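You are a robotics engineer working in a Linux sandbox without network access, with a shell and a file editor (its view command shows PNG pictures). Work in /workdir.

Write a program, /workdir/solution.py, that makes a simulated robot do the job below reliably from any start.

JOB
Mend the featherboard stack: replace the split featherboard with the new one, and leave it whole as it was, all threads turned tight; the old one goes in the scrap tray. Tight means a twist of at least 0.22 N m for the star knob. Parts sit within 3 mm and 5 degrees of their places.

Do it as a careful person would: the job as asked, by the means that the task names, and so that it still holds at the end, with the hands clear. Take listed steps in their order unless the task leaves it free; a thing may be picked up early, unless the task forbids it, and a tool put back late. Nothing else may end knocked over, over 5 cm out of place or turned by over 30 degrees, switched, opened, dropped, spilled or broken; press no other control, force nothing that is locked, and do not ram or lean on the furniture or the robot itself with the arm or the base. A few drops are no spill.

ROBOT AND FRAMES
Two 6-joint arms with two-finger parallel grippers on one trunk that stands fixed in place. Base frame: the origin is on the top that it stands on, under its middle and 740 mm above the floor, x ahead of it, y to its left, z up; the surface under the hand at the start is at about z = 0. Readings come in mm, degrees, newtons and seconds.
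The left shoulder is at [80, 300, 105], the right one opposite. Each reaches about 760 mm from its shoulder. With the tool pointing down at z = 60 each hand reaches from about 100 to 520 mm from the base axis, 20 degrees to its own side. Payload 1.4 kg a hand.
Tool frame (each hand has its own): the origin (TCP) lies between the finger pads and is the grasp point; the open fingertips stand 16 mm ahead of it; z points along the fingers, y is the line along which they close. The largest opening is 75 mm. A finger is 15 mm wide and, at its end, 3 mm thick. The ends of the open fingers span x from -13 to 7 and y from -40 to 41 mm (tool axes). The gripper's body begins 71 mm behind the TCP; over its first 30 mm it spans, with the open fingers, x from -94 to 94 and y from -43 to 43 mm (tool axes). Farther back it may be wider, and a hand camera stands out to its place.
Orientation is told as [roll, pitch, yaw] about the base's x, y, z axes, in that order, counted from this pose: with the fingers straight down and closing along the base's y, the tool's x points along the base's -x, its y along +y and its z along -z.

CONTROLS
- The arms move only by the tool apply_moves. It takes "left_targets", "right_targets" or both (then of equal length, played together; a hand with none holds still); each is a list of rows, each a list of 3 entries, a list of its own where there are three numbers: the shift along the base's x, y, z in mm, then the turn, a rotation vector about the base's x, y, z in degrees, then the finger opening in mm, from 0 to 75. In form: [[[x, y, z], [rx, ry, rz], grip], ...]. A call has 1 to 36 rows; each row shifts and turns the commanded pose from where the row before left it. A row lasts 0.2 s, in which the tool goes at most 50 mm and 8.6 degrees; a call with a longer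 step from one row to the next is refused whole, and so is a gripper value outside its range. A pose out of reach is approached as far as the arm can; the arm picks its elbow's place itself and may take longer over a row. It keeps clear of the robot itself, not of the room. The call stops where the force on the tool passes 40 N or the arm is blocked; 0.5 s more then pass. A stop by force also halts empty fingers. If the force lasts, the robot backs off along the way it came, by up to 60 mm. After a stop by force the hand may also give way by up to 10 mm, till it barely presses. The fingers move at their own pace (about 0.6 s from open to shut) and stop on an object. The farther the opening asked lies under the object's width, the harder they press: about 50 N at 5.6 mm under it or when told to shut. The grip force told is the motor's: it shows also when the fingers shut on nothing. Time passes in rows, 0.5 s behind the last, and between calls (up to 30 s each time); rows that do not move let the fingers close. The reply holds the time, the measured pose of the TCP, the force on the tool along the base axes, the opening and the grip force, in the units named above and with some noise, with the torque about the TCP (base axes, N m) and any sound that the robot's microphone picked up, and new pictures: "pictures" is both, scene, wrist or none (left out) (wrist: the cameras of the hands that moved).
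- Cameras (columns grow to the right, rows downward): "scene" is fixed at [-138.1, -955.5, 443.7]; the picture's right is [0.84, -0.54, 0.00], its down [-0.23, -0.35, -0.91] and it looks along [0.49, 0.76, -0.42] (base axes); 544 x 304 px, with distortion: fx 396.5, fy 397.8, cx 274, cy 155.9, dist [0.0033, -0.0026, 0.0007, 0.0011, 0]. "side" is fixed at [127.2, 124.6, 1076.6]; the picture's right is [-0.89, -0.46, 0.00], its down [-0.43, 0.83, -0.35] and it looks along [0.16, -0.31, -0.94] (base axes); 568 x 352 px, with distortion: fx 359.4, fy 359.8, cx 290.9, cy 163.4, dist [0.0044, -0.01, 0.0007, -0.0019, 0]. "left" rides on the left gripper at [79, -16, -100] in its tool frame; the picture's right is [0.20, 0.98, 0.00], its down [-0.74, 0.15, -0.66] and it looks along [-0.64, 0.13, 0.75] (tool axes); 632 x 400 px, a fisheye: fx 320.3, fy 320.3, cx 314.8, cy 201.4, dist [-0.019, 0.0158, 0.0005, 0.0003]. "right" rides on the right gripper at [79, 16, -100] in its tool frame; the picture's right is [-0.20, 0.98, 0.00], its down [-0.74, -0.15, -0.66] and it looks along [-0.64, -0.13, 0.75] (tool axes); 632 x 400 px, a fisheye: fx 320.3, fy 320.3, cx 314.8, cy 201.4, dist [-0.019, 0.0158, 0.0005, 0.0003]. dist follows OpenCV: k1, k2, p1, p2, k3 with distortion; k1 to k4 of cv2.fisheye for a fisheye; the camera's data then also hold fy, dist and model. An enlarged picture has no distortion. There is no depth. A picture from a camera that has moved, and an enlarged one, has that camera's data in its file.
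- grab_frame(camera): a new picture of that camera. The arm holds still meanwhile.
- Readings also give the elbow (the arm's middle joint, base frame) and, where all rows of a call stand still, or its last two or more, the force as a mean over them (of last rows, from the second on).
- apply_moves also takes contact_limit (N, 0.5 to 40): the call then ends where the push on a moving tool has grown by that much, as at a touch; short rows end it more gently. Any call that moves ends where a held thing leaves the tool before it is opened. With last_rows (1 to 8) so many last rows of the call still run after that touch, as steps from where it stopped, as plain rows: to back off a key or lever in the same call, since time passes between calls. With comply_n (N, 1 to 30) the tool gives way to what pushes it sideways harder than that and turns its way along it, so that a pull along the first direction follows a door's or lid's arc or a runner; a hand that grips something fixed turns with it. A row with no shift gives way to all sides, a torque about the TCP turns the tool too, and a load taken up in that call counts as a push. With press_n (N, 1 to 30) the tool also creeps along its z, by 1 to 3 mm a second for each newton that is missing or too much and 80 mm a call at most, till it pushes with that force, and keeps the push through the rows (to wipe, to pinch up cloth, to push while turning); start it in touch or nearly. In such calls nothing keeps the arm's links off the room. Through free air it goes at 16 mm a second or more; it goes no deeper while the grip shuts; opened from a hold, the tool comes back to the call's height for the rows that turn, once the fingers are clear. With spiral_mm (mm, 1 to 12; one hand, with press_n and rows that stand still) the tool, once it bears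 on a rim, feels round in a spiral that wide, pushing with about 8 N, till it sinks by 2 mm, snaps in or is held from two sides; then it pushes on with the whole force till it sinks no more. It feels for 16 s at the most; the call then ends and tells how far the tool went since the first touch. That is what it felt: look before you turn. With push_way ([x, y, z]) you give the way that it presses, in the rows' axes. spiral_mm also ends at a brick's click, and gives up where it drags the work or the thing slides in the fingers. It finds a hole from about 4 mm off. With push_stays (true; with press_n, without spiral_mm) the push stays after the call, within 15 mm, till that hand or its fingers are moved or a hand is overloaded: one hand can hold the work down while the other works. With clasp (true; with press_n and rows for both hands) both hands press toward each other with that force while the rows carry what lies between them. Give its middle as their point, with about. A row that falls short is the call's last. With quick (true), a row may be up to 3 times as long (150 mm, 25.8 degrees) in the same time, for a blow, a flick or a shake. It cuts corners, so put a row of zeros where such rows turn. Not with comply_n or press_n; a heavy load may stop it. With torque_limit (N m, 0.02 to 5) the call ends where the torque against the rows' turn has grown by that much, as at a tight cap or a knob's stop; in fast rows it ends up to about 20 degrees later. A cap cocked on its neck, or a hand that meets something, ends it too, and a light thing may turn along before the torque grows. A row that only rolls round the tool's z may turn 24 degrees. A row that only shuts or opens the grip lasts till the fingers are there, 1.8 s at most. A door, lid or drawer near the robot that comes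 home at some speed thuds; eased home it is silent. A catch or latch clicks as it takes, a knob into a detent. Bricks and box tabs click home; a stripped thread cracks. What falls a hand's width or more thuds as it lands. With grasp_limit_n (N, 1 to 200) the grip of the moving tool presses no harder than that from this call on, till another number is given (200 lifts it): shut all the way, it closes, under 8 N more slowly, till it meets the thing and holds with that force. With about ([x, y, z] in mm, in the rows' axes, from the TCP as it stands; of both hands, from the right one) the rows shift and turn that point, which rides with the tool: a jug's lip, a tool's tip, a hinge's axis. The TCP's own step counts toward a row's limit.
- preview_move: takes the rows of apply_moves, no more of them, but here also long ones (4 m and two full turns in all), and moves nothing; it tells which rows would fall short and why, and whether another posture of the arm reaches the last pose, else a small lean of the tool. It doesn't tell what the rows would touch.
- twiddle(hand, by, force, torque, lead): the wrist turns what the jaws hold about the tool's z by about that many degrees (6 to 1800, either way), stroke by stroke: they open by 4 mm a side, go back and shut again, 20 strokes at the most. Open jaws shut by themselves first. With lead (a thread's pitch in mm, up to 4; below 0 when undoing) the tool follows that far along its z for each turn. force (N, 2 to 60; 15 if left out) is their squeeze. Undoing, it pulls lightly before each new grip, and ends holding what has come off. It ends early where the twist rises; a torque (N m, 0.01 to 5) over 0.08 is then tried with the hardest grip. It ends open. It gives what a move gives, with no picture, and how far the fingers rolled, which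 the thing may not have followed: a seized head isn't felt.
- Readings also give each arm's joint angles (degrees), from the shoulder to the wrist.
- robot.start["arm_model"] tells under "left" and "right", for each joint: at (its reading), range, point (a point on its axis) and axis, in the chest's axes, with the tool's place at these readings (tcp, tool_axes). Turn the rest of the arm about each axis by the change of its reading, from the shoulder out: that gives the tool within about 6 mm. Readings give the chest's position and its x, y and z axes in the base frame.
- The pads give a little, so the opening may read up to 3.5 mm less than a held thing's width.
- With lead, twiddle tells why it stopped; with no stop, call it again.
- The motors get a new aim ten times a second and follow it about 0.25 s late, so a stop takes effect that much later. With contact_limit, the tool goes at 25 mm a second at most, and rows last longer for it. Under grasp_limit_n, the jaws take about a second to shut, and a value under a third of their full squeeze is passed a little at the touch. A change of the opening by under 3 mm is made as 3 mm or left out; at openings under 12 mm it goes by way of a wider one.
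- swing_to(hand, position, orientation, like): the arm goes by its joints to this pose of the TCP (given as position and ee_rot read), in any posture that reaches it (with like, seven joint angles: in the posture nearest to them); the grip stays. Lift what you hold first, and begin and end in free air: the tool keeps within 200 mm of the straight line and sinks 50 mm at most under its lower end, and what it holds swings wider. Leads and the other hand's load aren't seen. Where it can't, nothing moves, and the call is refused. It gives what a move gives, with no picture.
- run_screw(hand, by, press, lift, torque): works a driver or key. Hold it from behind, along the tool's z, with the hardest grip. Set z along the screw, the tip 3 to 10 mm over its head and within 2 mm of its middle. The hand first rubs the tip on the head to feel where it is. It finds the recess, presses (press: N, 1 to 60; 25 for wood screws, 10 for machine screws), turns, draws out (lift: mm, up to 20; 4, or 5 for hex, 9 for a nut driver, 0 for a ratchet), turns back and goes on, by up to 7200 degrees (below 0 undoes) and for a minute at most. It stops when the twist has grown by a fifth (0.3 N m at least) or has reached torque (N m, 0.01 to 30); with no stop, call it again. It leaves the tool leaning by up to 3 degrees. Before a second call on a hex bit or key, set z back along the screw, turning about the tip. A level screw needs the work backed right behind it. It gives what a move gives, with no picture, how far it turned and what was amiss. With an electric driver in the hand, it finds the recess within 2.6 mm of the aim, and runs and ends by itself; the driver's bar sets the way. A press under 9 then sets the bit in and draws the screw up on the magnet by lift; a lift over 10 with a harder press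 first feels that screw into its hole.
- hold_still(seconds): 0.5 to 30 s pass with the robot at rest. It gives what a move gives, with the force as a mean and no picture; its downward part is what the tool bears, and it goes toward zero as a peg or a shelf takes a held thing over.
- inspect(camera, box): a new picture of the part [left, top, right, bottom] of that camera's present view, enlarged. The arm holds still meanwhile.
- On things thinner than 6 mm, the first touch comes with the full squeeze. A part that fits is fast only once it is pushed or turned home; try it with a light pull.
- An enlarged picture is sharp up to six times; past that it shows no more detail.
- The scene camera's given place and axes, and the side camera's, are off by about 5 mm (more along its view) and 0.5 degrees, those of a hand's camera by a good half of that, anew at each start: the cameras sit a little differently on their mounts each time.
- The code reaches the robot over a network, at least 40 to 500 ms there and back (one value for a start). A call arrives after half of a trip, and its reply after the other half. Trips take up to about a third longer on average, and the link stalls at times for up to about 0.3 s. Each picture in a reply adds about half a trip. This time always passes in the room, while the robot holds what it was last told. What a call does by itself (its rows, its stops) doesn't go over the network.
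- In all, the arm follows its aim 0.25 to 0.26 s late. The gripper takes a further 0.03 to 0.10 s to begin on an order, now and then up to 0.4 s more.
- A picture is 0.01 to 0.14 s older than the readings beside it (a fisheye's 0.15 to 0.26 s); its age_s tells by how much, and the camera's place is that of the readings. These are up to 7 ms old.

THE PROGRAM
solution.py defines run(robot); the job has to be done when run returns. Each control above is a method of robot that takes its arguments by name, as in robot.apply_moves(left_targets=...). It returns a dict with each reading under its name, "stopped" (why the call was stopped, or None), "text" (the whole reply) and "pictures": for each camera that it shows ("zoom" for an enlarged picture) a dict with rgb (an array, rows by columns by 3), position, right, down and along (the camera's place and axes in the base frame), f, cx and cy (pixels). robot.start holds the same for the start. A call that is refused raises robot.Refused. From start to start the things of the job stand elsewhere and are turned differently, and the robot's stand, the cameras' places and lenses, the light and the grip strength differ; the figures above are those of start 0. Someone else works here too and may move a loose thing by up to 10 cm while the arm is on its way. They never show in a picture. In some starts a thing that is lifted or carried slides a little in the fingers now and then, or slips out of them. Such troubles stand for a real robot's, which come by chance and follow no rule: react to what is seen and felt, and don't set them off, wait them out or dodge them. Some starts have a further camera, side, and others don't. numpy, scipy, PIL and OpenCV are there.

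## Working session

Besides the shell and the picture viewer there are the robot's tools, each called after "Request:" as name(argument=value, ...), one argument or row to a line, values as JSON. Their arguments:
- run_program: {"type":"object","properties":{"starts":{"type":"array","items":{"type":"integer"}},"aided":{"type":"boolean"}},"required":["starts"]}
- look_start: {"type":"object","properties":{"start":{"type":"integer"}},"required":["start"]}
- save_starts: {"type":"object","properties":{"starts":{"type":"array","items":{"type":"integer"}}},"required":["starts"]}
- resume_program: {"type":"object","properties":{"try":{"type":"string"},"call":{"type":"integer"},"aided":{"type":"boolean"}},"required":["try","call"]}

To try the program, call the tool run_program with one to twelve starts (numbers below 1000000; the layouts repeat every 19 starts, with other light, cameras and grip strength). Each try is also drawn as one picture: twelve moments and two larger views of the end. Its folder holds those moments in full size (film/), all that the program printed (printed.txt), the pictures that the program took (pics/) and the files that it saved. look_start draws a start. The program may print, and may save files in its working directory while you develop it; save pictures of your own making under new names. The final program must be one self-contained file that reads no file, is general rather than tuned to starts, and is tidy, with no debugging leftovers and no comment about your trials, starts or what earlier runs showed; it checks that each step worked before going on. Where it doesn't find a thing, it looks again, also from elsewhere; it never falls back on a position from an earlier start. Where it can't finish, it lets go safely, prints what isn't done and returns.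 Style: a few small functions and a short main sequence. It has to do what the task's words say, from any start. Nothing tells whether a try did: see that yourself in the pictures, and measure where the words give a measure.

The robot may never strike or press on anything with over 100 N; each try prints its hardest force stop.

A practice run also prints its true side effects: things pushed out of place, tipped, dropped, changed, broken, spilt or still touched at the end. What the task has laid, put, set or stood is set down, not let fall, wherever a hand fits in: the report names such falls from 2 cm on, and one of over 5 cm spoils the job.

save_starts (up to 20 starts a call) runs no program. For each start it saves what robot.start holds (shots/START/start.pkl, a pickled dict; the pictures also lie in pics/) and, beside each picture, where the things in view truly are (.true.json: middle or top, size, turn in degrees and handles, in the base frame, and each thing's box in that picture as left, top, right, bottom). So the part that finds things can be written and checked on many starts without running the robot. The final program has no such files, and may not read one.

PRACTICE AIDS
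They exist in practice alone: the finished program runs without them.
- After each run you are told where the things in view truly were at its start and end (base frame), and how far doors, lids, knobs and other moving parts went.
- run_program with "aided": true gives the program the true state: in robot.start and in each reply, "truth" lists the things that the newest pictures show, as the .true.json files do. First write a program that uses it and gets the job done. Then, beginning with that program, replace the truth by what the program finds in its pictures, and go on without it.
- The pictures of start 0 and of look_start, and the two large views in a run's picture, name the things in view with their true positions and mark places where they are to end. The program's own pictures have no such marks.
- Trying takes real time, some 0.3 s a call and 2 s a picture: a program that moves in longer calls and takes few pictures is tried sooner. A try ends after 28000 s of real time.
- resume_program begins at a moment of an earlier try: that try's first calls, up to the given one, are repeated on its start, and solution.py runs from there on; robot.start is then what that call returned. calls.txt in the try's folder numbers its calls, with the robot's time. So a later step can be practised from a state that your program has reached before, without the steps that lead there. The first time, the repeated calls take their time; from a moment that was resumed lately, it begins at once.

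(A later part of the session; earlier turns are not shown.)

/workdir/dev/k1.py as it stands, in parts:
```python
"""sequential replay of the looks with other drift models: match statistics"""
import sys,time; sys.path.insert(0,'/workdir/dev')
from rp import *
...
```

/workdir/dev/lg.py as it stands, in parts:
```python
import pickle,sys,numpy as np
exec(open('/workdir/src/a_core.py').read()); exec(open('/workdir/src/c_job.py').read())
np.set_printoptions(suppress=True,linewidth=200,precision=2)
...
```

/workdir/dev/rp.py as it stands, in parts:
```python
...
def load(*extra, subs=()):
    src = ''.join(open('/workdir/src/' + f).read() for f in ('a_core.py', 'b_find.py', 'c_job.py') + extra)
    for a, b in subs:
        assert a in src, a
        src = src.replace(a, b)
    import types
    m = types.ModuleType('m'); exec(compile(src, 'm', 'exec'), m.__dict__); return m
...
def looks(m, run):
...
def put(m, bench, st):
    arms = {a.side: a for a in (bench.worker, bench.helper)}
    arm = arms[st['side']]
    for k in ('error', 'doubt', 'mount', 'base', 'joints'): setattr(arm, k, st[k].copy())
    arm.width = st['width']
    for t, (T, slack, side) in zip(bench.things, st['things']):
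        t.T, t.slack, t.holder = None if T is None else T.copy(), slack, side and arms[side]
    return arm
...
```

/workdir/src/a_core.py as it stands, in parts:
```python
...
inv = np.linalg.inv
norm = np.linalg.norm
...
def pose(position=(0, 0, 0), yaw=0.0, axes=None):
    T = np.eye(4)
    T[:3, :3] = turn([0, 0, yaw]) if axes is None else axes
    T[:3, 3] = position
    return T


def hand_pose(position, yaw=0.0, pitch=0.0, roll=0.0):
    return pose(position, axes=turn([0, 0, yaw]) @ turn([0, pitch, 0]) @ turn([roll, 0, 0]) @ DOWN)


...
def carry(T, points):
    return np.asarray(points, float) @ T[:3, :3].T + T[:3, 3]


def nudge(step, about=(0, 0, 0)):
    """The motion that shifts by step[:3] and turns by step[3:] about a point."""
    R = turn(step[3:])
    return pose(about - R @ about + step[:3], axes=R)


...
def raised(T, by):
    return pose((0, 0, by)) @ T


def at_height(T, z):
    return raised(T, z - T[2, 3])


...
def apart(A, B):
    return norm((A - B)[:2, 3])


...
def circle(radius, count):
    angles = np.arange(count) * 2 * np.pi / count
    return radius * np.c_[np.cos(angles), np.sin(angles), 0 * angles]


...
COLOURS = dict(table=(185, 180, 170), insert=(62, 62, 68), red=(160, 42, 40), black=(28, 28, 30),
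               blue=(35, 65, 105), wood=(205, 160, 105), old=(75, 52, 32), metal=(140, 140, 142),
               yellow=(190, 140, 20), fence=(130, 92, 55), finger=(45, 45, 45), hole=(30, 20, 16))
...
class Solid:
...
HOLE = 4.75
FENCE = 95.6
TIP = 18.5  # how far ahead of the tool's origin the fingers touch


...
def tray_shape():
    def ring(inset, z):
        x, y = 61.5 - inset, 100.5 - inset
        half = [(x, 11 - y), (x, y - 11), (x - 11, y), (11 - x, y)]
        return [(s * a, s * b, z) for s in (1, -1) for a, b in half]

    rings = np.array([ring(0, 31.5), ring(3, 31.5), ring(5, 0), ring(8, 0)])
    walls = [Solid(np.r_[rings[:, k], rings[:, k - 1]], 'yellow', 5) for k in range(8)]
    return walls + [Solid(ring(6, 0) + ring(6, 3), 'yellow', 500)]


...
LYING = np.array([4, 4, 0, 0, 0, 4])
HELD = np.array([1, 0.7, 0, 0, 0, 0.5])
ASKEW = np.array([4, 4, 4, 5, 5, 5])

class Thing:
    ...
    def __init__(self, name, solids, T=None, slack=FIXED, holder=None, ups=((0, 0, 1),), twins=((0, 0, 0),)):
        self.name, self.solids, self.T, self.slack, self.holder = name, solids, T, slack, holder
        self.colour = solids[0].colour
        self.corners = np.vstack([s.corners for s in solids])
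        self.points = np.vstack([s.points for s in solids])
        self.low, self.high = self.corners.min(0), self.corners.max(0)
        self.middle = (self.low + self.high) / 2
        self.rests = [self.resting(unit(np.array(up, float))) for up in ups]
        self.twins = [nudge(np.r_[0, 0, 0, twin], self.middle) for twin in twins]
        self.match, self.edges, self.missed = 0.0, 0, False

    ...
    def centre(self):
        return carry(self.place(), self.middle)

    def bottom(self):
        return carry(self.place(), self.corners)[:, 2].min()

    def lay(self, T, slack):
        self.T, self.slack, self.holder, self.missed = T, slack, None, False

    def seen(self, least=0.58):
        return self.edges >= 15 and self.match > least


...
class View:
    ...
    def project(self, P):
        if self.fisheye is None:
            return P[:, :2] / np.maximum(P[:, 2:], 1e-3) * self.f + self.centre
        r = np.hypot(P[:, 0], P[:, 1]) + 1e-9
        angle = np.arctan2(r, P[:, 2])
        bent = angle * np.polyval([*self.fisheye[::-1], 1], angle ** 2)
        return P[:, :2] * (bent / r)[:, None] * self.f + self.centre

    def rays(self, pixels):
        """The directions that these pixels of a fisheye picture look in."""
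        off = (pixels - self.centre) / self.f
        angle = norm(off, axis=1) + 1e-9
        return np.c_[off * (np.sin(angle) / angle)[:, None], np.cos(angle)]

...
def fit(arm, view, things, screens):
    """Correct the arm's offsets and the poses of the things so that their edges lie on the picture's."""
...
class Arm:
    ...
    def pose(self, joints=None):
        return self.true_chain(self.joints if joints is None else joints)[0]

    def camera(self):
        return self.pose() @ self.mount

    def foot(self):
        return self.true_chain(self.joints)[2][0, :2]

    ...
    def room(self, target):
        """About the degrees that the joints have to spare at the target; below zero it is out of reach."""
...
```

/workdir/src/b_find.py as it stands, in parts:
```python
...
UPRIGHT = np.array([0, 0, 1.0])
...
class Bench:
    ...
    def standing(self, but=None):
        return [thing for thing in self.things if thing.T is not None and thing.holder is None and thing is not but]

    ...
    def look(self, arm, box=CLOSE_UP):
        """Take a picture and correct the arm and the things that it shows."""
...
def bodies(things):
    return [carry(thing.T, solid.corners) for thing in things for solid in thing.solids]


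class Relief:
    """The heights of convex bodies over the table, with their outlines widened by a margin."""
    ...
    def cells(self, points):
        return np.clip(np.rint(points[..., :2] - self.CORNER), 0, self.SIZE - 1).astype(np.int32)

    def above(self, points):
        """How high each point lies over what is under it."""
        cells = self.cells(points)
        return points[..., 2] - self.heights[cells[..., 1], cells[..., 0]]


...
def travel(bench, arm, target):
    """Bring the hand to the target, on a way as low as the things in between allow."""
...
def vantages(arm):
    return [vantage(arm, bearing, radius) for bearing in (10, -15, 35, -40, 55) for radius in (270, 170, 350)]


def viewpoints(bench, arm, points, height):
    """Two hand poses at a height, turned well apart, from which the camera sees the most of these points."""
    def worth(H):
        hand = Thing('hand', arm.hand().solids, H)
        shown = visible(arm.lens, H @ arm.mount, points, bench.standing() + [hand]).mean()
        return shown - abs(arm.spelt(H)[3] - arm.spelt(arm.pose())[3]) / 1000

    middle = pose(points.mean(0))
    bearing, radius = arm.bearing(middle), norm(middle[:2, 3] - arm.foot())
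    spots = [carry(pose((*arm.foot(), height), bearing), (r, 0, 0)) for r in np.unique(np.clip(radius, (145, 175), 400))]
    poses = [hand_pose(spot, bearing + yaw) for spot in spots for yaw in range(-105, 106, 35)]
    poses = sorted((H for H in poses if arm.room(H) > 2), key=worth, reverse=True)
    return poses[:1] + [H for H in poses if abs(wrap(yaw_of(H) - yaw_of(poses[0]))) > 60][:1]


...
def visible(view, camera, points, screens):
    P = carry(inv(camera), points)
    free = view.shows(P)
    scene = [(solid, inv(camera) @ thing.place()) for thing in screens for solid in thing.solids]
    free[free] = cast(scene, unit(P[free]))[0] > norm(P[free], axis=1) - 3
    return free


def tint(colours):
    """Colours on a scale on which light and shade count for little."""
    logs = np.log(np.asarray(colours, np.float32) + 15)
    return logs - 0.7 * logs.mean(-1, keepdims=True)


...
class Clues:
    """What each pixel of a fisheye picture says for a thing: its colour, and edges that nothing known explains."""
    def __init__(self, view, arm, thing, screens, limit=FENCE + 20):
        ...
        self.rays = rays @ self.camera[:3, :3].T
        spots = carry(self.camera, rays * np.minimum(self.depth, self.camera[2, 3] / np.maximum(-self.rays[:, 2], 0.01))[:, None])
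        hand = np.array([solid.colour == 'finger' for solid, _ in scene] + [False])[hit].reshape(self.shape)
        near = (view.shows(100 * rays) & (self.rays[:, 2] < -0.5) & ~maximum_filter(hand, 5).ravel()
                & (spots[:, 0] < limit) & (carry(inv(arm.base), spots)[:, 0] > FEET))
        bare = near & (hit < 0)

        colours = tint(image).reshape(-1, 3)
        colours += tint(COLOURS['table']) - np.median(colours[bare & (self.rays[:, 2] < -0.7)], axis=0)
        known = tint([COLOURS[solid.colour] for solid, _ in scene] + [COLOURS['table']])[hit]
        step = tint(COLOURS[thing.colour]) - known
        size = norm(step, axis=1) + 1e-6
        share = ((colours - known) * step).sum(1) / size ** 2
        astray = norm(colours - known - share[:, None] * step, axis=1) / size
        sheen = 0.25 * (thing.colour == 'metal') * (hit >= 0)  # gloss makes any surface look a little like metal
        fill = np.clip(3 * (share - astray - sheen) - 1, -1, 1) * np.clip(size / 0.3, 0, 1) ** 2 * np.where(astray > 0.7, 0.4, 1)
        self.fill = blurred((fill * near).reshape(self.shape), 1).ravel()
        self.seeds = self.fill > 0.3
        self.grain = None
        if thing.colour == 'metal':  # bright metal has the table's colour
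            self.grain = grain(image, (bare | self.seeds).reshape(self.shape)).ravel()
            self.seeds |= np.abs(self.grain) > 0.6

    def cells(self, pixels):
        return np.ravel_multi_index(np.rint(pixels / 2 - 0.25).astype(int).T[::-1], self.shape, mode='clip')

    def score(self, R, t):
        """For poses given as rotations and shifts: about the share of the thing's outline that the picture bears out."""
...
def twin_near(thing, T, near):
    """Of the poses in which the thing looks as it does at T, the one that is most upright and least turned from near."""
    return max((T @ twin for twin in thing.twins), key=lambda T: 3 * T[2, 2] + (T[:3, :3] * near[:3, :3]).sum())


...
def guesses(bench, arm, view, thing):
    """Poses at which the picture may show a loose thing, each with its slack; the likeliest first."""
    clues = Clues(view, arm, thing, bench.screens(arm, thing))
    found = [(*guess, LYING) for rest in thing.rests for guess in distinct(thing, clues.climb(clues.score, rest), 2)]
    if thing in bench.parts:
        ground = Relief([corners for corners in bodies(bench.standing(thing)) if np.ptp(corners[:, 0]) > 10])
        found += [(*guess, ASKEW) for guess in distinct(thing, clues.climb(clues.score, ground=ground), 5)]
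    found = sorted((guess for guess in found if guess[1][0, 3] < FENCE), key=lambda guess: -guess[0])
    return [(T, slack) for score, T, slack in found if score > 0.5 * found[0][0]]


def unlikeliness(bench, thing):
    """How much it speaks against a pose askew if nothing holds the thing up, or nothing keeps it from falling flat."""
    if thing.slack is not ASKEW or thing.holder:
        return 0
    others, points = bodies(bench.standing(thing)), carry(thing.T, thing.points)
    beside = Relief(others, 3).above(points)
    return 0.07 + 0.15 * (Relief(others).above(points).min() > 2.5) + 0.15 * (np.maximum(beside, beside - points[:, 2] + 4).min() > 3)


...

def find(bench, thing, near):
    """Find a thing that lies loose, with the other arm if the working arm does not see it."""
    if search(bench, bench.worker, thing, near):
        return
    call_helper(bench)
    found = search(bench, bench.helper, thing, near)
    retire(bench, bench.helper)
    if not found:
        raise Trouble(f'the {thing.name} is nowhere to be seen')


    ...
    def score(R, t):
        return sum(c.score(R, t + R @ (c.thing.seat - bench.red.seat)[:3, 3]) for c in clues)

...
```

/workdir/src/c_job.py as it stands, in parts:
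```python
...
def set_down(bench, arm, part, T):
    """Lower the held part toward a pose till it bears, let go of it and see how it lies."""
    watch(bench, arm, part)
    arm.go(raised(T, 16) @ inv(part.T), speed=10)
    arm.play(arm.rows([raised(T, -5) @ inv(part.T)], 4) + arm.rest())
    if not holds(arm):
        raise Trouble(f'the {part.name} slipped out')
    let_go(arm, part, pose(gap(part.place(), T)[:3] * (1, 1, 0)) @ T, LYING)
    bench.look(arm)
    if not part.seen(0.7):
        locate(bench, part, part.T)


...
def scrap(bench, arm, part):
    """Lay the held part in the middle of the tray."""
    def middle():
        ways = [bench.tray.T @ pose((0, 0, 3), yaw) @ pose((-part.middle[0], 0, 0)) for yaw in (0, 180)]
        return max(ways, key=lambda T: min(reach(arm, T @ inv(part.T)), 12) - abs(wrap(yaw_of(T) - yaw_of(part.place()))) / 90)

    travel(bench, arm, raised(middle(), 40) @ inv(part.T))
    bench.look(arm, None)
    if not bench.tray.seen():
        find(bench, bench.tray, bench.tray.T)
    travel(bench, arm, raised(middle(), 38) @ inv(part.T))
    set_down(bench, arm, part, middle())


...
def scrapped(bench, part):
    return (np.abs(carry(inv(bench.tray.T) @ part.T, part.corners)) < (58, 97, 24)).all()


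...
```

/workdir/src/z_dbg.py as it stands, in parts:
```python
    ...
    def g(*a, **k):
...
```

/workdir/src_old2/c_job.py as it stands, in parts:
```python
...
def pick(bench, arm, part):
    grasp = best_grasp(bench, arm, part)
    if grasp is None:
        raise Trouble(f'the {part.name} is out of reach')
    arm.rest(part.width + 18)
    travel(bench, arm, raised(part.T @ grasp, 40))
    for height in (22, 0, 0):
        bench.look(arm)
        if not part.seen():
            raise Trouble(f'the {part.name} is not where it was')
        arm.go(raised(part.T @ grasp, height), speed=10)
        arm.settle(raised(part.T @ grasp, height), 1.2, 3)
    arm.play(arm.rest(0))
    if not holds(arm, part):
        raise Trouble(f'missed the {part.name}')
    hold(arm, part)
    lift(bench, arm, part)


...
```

```bash
cd /workdir; python3 - <<'E'
s=open('src/a_core.py').read()
s=s.replace("61.5 - inset, 100.5 - inset","62.5 - inset, 100 - inset").replace("ring(0, 31.5), ring(3, 31.5)","ring(0, 31.2), ring(3, 31.2)").replace("ring(6, 3)","ring(6, TRAY_FLOOR)")
s=s.replace("FENCE = 95.6\n","FENCE = 95.6\nTRAY_FLOOR = 4.0\n")
s=s.replace("ASKEW = np.array([4, 4, 4, 5, 5, 5])","ABOUT_LEVEL = np.array([4, 4, 2, 1, 1, 4])\nASKEW = np.array([4, 4, 4, 5, 5, 5])")
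open('src/a_core.py','w').write(s)
s=open('src/c_job.py').read()
s=s.replace("pose((0, 0, 3), yaw)","pose((0, 0, TRAY_FLOOR), yaw)").replace("raised(middle(), 40)","raised(middle(), 38)").replace("if not part.seen(0.7):","if not part.seen():")
s=s.replace("< (58, 97, 24)","< (60, 98, 25)")
open('src/c_job.py','w').write(s)
s=open('src/b_find.py').read()
s=s.replace("""        colours += tint(COLOURS['table']) - np.median(colours[bare & (self.rays[:, 2] < -0.7)], axis=0)
""","""        plain = bare & (self.rays[:, 2] < -0.7) & (norm(colours - tint(COLOURS['table']), axis=1) < 0.5)
        if plain.any():
            colours += tint(COLOURS['table']) - np.median(colours[plain], axis=0)
""")
s=s.replace("found = [(*guess, LYING) for rest","found = [(*guess, ABOUT_LEVEL) for rest")
old=s[s.index("def unlikeliness("):s.index("def find(")]
new='''def come_to_rest(bench, thing):
    """Lay a loose thing flat if it nearly lies so; else tell how much it speaks against its pose that it should fall."""
    others = bodies(bench.standing(thing))
    ground = Relief(others)
    rest, T = max(product(thing.rests, thing.T @ np.array(thing.twins)), key=lambda pair: pair[0][2, :3] @ pair[1][2, :3])
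    lean = np.degrees(np.cross(T[:3, :3] @ rest[2, :3], UPRIGHT))
    T = nudge(np.r_[0, 0, 0, lean], thing.centre()) @ T
    flat = at_height(T, rest[2, 3])
    if norm(lean) < 7 and abs(T[2, 3] - rest[2, 3]) < 5.5 and (ground.above(carry(flat, thing.points)) < -1.5).mean() < 0.02:
        thing.lay(flat, LYING)
        return 0
    thing.slack, points = ASKEW, carry(thing.T, thing.points)
    beside = Relief(others, 3).above(points)
    return 0.05 + 0.15 * (not -5 < thing.bottom() or ground.above(points).min() > 3) + 0.15 * (np.maximum(beside, beside - points[:, 2] + 4).min() > 3)


def identify(bench, arm, view, thing, tries):
    """Fit the thing to the picture from each of these poses and slacks; keep the best fit if it is a sure one."""
    screens, error, doubt = bench.screens(arm, thing), arm.error, arm.doubt
    best, most = (0.0, 0, thing.T, thing.slack, error, doubt), 0.52
    for thing.T, thing.slack in tries:
        arm.error = error.copy()
        for _ in range(2):
            arm.doubt = doubt
            fit(arm, view, [thing], screens)
        if thing.match > 0.6 and thing.edges > min(norm(thing.high - thing.low) / 2, 60):
            whole = thing.holder or visible(view, arm.camera(), carry(thing.T, thing.corners), screens).mean() > 0.6
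            merit = thing.match - (come_to_rest(bench, thing) if thing.slack[0] > 2 and not thing.holder else 0)
            if whole and merit > most:
                best, most = (thing.match, thing.edges, thing.T, thing.slack, arm.error, arm.doubt), merit
    thing.match, thing.edges, thing.T, thing.slack, arm.error, arm.doubt = best
    return thing.seen()


def search(bench, arm, thing, near):
    """Look for a thing from one place after another, first round a pose, and look closely at what may be it."""
    thing.lay(None, LYING)
    around = at_height(near, 15)[:3, 3] + circle(60, 12)
    for place in viewpoints(bench, arm, around, 140) + sorted(vantages(arm), key=lambda place: apart(place, near)):
        travel(bench, arm, place)
        view = bench.look(arm, None)
        tries = guesses(bench, arm, view, thing)
        if identify(bench, arm, view, thing, tries):
            tries = [(thing.T, ASKEW)]
        for T, _ in tries[:1]:
            thing.T, corners = None, carry(T, thing.corners)
            for closer in viewpoints(bench, arm, corners, max(corners[:, 2].max() + 65, 100, 0.7 * thing.size)):
                travel(bench, arm, closer)
                view = bench.look(arm, None)
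                if identify(bench, arm, view, thing, [(T, ASKEW)] + guesses(bench, arm, view, thing)):
                    thing.T = twin_near(thing, thing.T, near)
                    return True
    return False


'''
s=s.replace(old,new).replace("min(norm(thing.high - thing.low) / 2, 60)","min(thing.size / 2, 60)")
old=s[s.index("    middle = pose(points.mean(0))"):s.index("    return poses[:1] +")]
new='''    middle = pose(points.mean(0))
    bearing, radius = arm.bearing(middle), np.clip(norm(middle[:2, 3] - arm.foot()), 165, 400)
    spots = carry(pose((*arm.foot(), height), bearing), np.r_[circle(0, 1), circle(30, 4)] + (radius, 0, 0))
    poses = [hand_pose(spot, bearing + yaw) for spot in spots for yaw in range(-105, 106, 35)]
    poses = sorted((H for H in poses if arm.room(H) > 2), key=worth, reverse=True)
'''
s=s.replace(old,new)
open('src/b_find.py','w').write(s)
s=open('src/a_core.py').read()
s=s.replace("        self.middle = (self.low + self.high) / 2\n","        self.middle, self.size = (self.low + self.high) / 2, norm(self.high - self.low)\n")
open('src/a_core.py','w').write(s)
E
python3 dev/f1.py 024_start15:7:3 024_start15:9:3 024_start25:5:1 024_start25:6:1 024_start24:7:3 024_start24:8:3 024_start15:43:2 024_start15:44:2 2>/dev/null
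```

```text
024_start15 7 new featherboard 0 False 0.00/0   was None 0.1 1.3 0.0
024_start15 9 new featherboard 4 False 0.00/0   was None 0.1 1.5 0.3
024_start15 43 split featherboard 9 True 0.68/170 [   2.6 -291.     6.7   -1.2    3.7 -180. ] ASKEW was None 0.1 1.7 0.9
024_start15 44 split featherboard 11 True 0.79/170 [   1.6 -291.8    2.8    0.7    0.2 -179.5] ASKEW was None 0.1 1.7 1.1
024_start25 5 scrap tray 2 False 0.00/0   was None 0.1 0.2 0.2
024_start25 6 scrap tray 2 False 0.00/0   was None 0.1 0.2 0.2
024_start24 7 new featherboard 9 True 0.85/156 [-105.   214.1    0.     0.     0.    32.9]  was None 0.1 1.7 0.8
024_start24 8 new featherboard 13 True 0.87/227 [-104.4  213.7    0.     0.     0.    32.8]  was None 0.1 1.5 1.3
```

View /workdir/v/a.png

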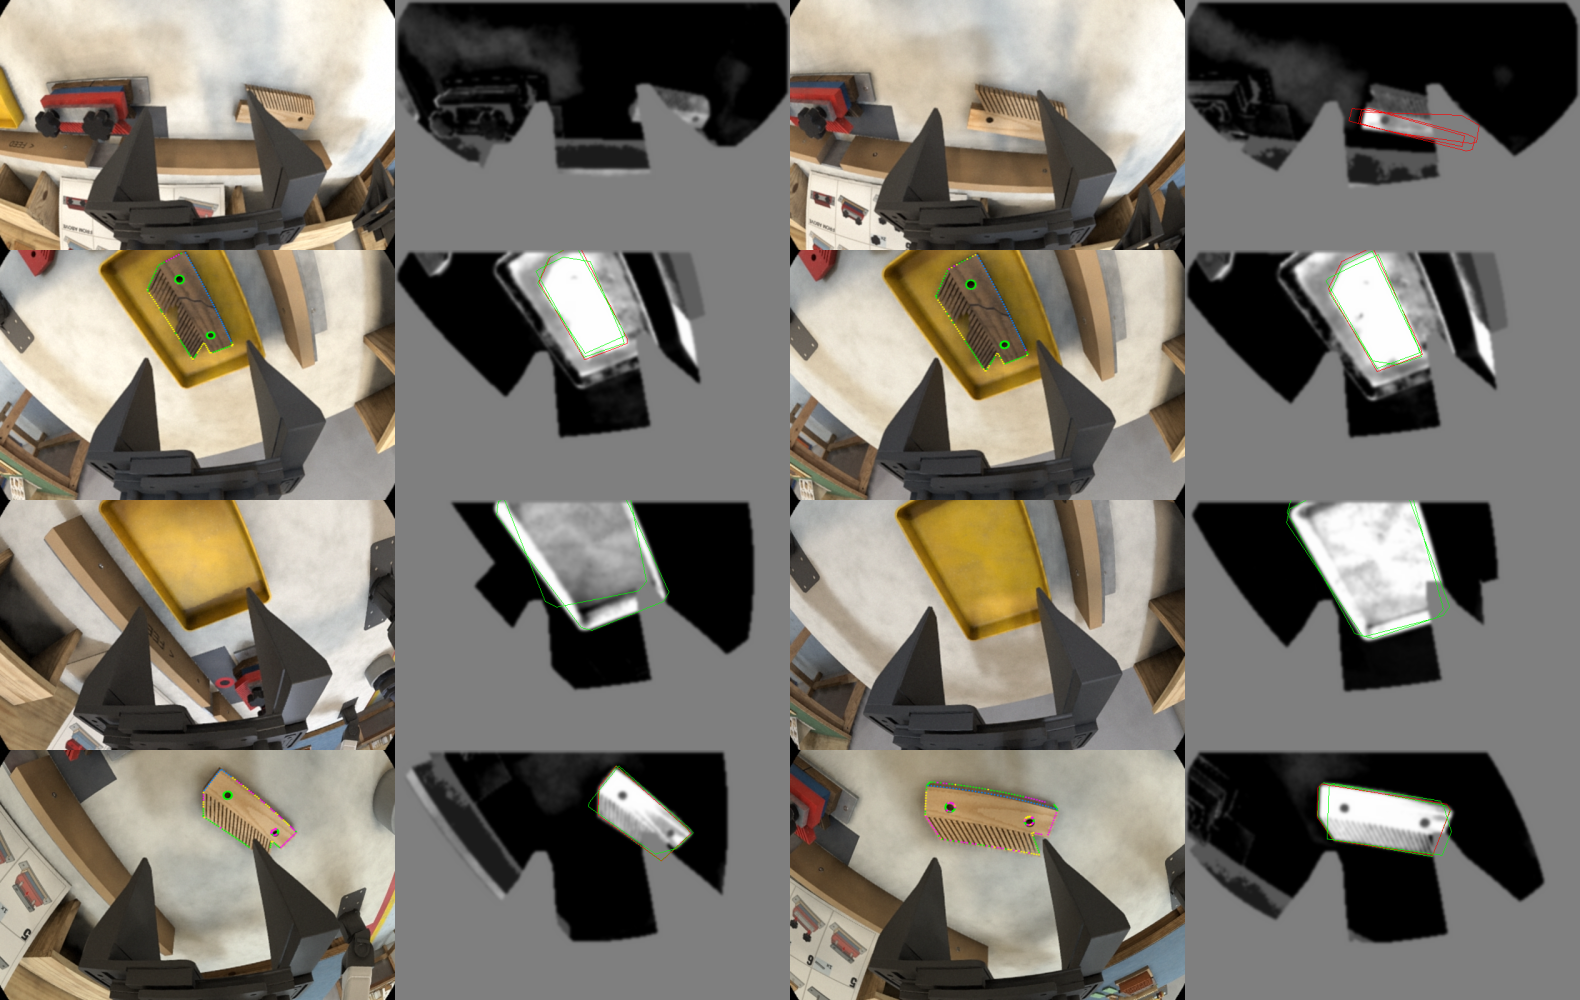

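```bash
cd /workdir; cat > dev/s1.py <<'E'
"""evidence at the true poses over the logged full-frame looks"""
import sys,time,glob; sys.path.insert(0,'/workdir/dev')
from rp import *
np.set_printoptions(suppress=True,precision=2,linewidth=200)
m=load(subs=[("        self.seeds = self.fill > 0.3\n","        self.seeds = self.fill > 0.3; self.share,self.astray,self.bare,self.col=share,astray,bare,colours\n")])
for run in [g[5:] for g in sorted(glob.glob('runs/019*')+glob.glob('runs/021*')+glob.glob('runs/024*'))]:
    res={}; n=0
    for bench,e,view in looks(m,run):
        if view.fisheye is None: continue
        arm=put(m,bench,e['post']); n+=1
        if n>14: break
        if bench.new.T is None:
            later=next((x['post']['things'][3][0] for b,x,v in looks(m,run) if x['post']['things'][3][0] is not None and x['post']['things'][3][0][2,3]<5),None)
            bench.new.T=later
        th=bench.new
        if th.T is None or th.holder or th.T[2,3]>5: continue
        sc=bench.screens(arm,th)
        if m.visible(view,arm.camera(),m.carry(th.T,th.corners),sc).mean()<.6 or m.apart(arm.camera(),th.T)>260: continue
        cl=m.Clues(view,arm,th,sc); s=cl.score(th.T[None,:3,:3],th.T[None,:3,3])[0]
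        k=cl.cells(view.project(m.carry(m.inv(arm.camera())@th.T,np.array([(x,y,14) for x in(-12,0,18,28) for y in range(-30,31,10)]))))
        q=cl.share-cl.astray
        res.setdefault('s',[]).append((s,np.median(cl.share[k]),np.median(cl.astray[k]),np.percentile(q[cl.bare],90)))
    if res: a=np.array(res['s']); print(run,'score',a[:,0],'share',a[:,1],'astray',a[:,2],'bg90',a[:,3],flush=True)
E
python3 dev/s1.py
```

```text
019_start1 score [0.55 0.89] share [0.64 0.9 ] astray [0.11 0.15] bg90 [1.64 0.15]
019_start3 score [0.49] share [0.62] astray [0.14] bg90 [0.34]
019_start6 score [-0.03  0.11] share [0.47 0.4 ] astray [0.12 0.14] bg90 [0.18 0.23]
021_start19 score [0.28 0.4 ] share [0.21 0.6 ] astray [0.1  0.18] bg90 [0.04 1.7 ]
021_start20 score [0.42 0.74] share [0.66 0.74] astray [0.1  0.08] bg90 [1.49 0.02]
021_start21 score [0.31] share [0.57] astray [0.1] bg90 [0.09]
021_start22 score [0.42] share [0.64] astray [0.16] bg90 [0.31]
021_start23 score [-0.12 -0.15] share [0.53 0.53] astray [0.24 0.21] bg90 [1.47 0.11]
021_start24 score [ 0.37  0.06 -0.81] share [ 0.67  0.55 -0.01] astray [0.17 0.19 0.15] bg90 [0.08 0.1  0.27]
021_start25 score [0.35 0.15] share [0.69 0.53] astray [0.1  0.17] bg90 [0.11 0.08]
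021_start26 score [-0.3   0.19] share [0.35 0.57] astray [0.15 0.16] bg90 [1.28 0.09]
024_start1 score [0.85 0.75] share [1.07 0.82] astray [0.32 0.23] bg90 [0.1  0.48]
024_start15 score [0.1  0.34 0.34] share [0.52 0.76 0.57] astray [0.08 0.13 0.1 ] bg90 [0.17 0.51 0.53]
024_start24 score [0.24 0.74 0.93] share [0.7  0.68 0.87] astray [0.17 0.08 0.17] bg90 [0.08 0.4  0.61]
024_start25 score [0.42 0.45] share [0.63 0.65] astray [0.09 0.08] bg90 [0.11 0.49]
```

```bash
cd /workdir; sed -i 's/wood=(205, 160, 105)/wood=(200, 165, 125)/' src/a_core.py; python3 dev/s1.py; cat > dev/s2.py <<'E'
"""evidence at the known poses of all lying parts over the logged full-frame looks"""
import sys,time,glob; sys.path.insert(0,'/workdir/dev')
from rp import *
np.set_printoptions(suppress=True,precision=2,linewidth=200)
m=load()
for run in [g[5:] for g in sorted(glob.glob('runs/019*')+glob.glob('runs/021*')+glob.glob('runs/024*'))]:
    res={}
    for bench,e,view in looks(m,run):
        if view.fisheye is None: continue
        arm=put(m,bench,e['post'])
        for th in bench.things[1:]:
            if th.T is None or th.holder or th.T[2,3]>5 or th is bench.new or len(res.get(th.colour,[]))>4: continue
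            sc=bench.screens(arm,th)
            if m.visible(view,arm.camera(),m.carry(th.T,th.corners),sc).mean()<.7 or m.apart(arm.camera(),th.T)>260: continue
            cl=m.Clues(view,arm,th,sc); res.setdefault(th.colour,[]).append(cl.score(th.T[None,:3,:3],th.T[None,:3,3])[0])
    print(run,{k:np.array(v) for k,v in res.items()},flush=True)
E
python3 dev/s2.py | sed 's/array//g'
```

```text
019_start1 score [0.66 0.75] share [0.96 1.36] astray [0.15 0.23] bg90 [2.27 0.21]
019_start3 score [0.74] share [0.93] astray [0.2] bg90 [0.51]
019_start6 score [0.13 0.19] share [0.69 0.6 ] astray [0.19 0.23] bg90 [0.25 0.33]
021_start19 score [0.33 0.63] share [0.21 0.92] astray [0.14 0.27] bg90 [0.06 2.36]
021_start20 score [0.54 0.75] share [1.   1.13] astray [0.14 0.12] bg90 [2.07 0.03]
021_start21 score [0.57] share [0.84] astray [0.16] bg90 [0.13]
021_start22 score [0.71] share [0.97] astray [0.23] bg90 [0.47]
021_start23 score [0.28 0.23] share [0.8  0.81] astray [0.36 0.31] bg90 [2.05 0.16]
021_start24 score [ 0.57  0.33 -0.39] share [ 1.02  0.84 -0.01] astray [0.24 0.3  0.22] bg90 [0.12 0.14 0.42]
021_start25 score [0.47 0.45] share [1.05 0.8 ] astray [0.16 0.27] bg90 [0.17 0.11]
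021_start26 score [-0.03  0.34] share [0.52 0.85] astray [0.24 0.27] bg90 [1.72 0.13]
024_start1 score [0.65 0.77] share [1.61 1.23] astray [0.48 0.36] bg90 [0.15 0.71]
024_start15 score [0.47 0.36 0.43] share [0.79 1.16 0.87] astray [0.1  0.19 0.15] bg90 [0.25 0.75 0.8 ]
024_start24 score [0.47 0.71 0.81] share [1.06 1.03 1.31] astray [0.25 0.12 0.29] bg90 [0.12 0.6  0.9 ]
024_start25 score [0.54 0.65] share [0.96 0.99] astray [0.11 0.11] bg90 [0.16 0.75]
019_start1 {}
019_start15 {'yellow': ([0.97, 0.76, 0.97, 0.83])}
019_start3 {}
019_start6 {'yellow': ([0.83, 1.02, 0.96, 0.81, 0.46])}
021_start19 {'yellow': ([0.81, 0.91, 0.8 , 0.97, 0.51]), 'blue': ([-0.09]), 'old': ([1.23, 1.21, 1.07, 1.42, 1.18]), 'black': ([0.85, 0.83, 0.86, 0.87, 0.86])}
021_start20 {'blue': ([-0.71])}
021_start21 {'black': ([0.8 , 0.87])}
021_start22 {'black': ([0.86, 0.83])}
021_start23 {'yellow': ([1.05, 0.82, 0.72, 1.02])}
021_start24 {'yellow': ([1.05, 0.87, 0.76, 1.07, 0.4 ]), 'red': ([0.66]), 'old': ([1.25, 1.21, 1.05, 1.25, 1.14]), 'black': ([0.88, 0.84, 0.83, 0.74, 0.84])}
021_start25 {'yellow': ([0.97, 0.93, 0.89, 0.67, 0.52]), 'red': ([0.96]), 'old': ([1.1 , 1.08, 1.09, 1.1 , 1.08]), 'black': ([0.7 , 0.75, 0.88, 0.66, 0.65])}
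021_start26 {'yellow': ([0.9 , 0.79, 0.73]), 'black': ([0.89, 0.93])}
024_start1 {'yellow': ([-0.05]), 'metal': ([0.33, 0.58]), 'black': ([0.85])}
024_start15 {'metal': ([0.49, 0.36, 0.38, 0.42]), 'black': ([0.79, 0.81, 0.72]), 'blue': ([0.68, 0.68, 0.47])}
024_start24 {'red': ([1.28, 0.96]), 'metal': ([0.71]), 'black': ([0.04, 0.59, 0.74, 0.74, 0.71])}
024_start25 {'black': ([0.76])}
```

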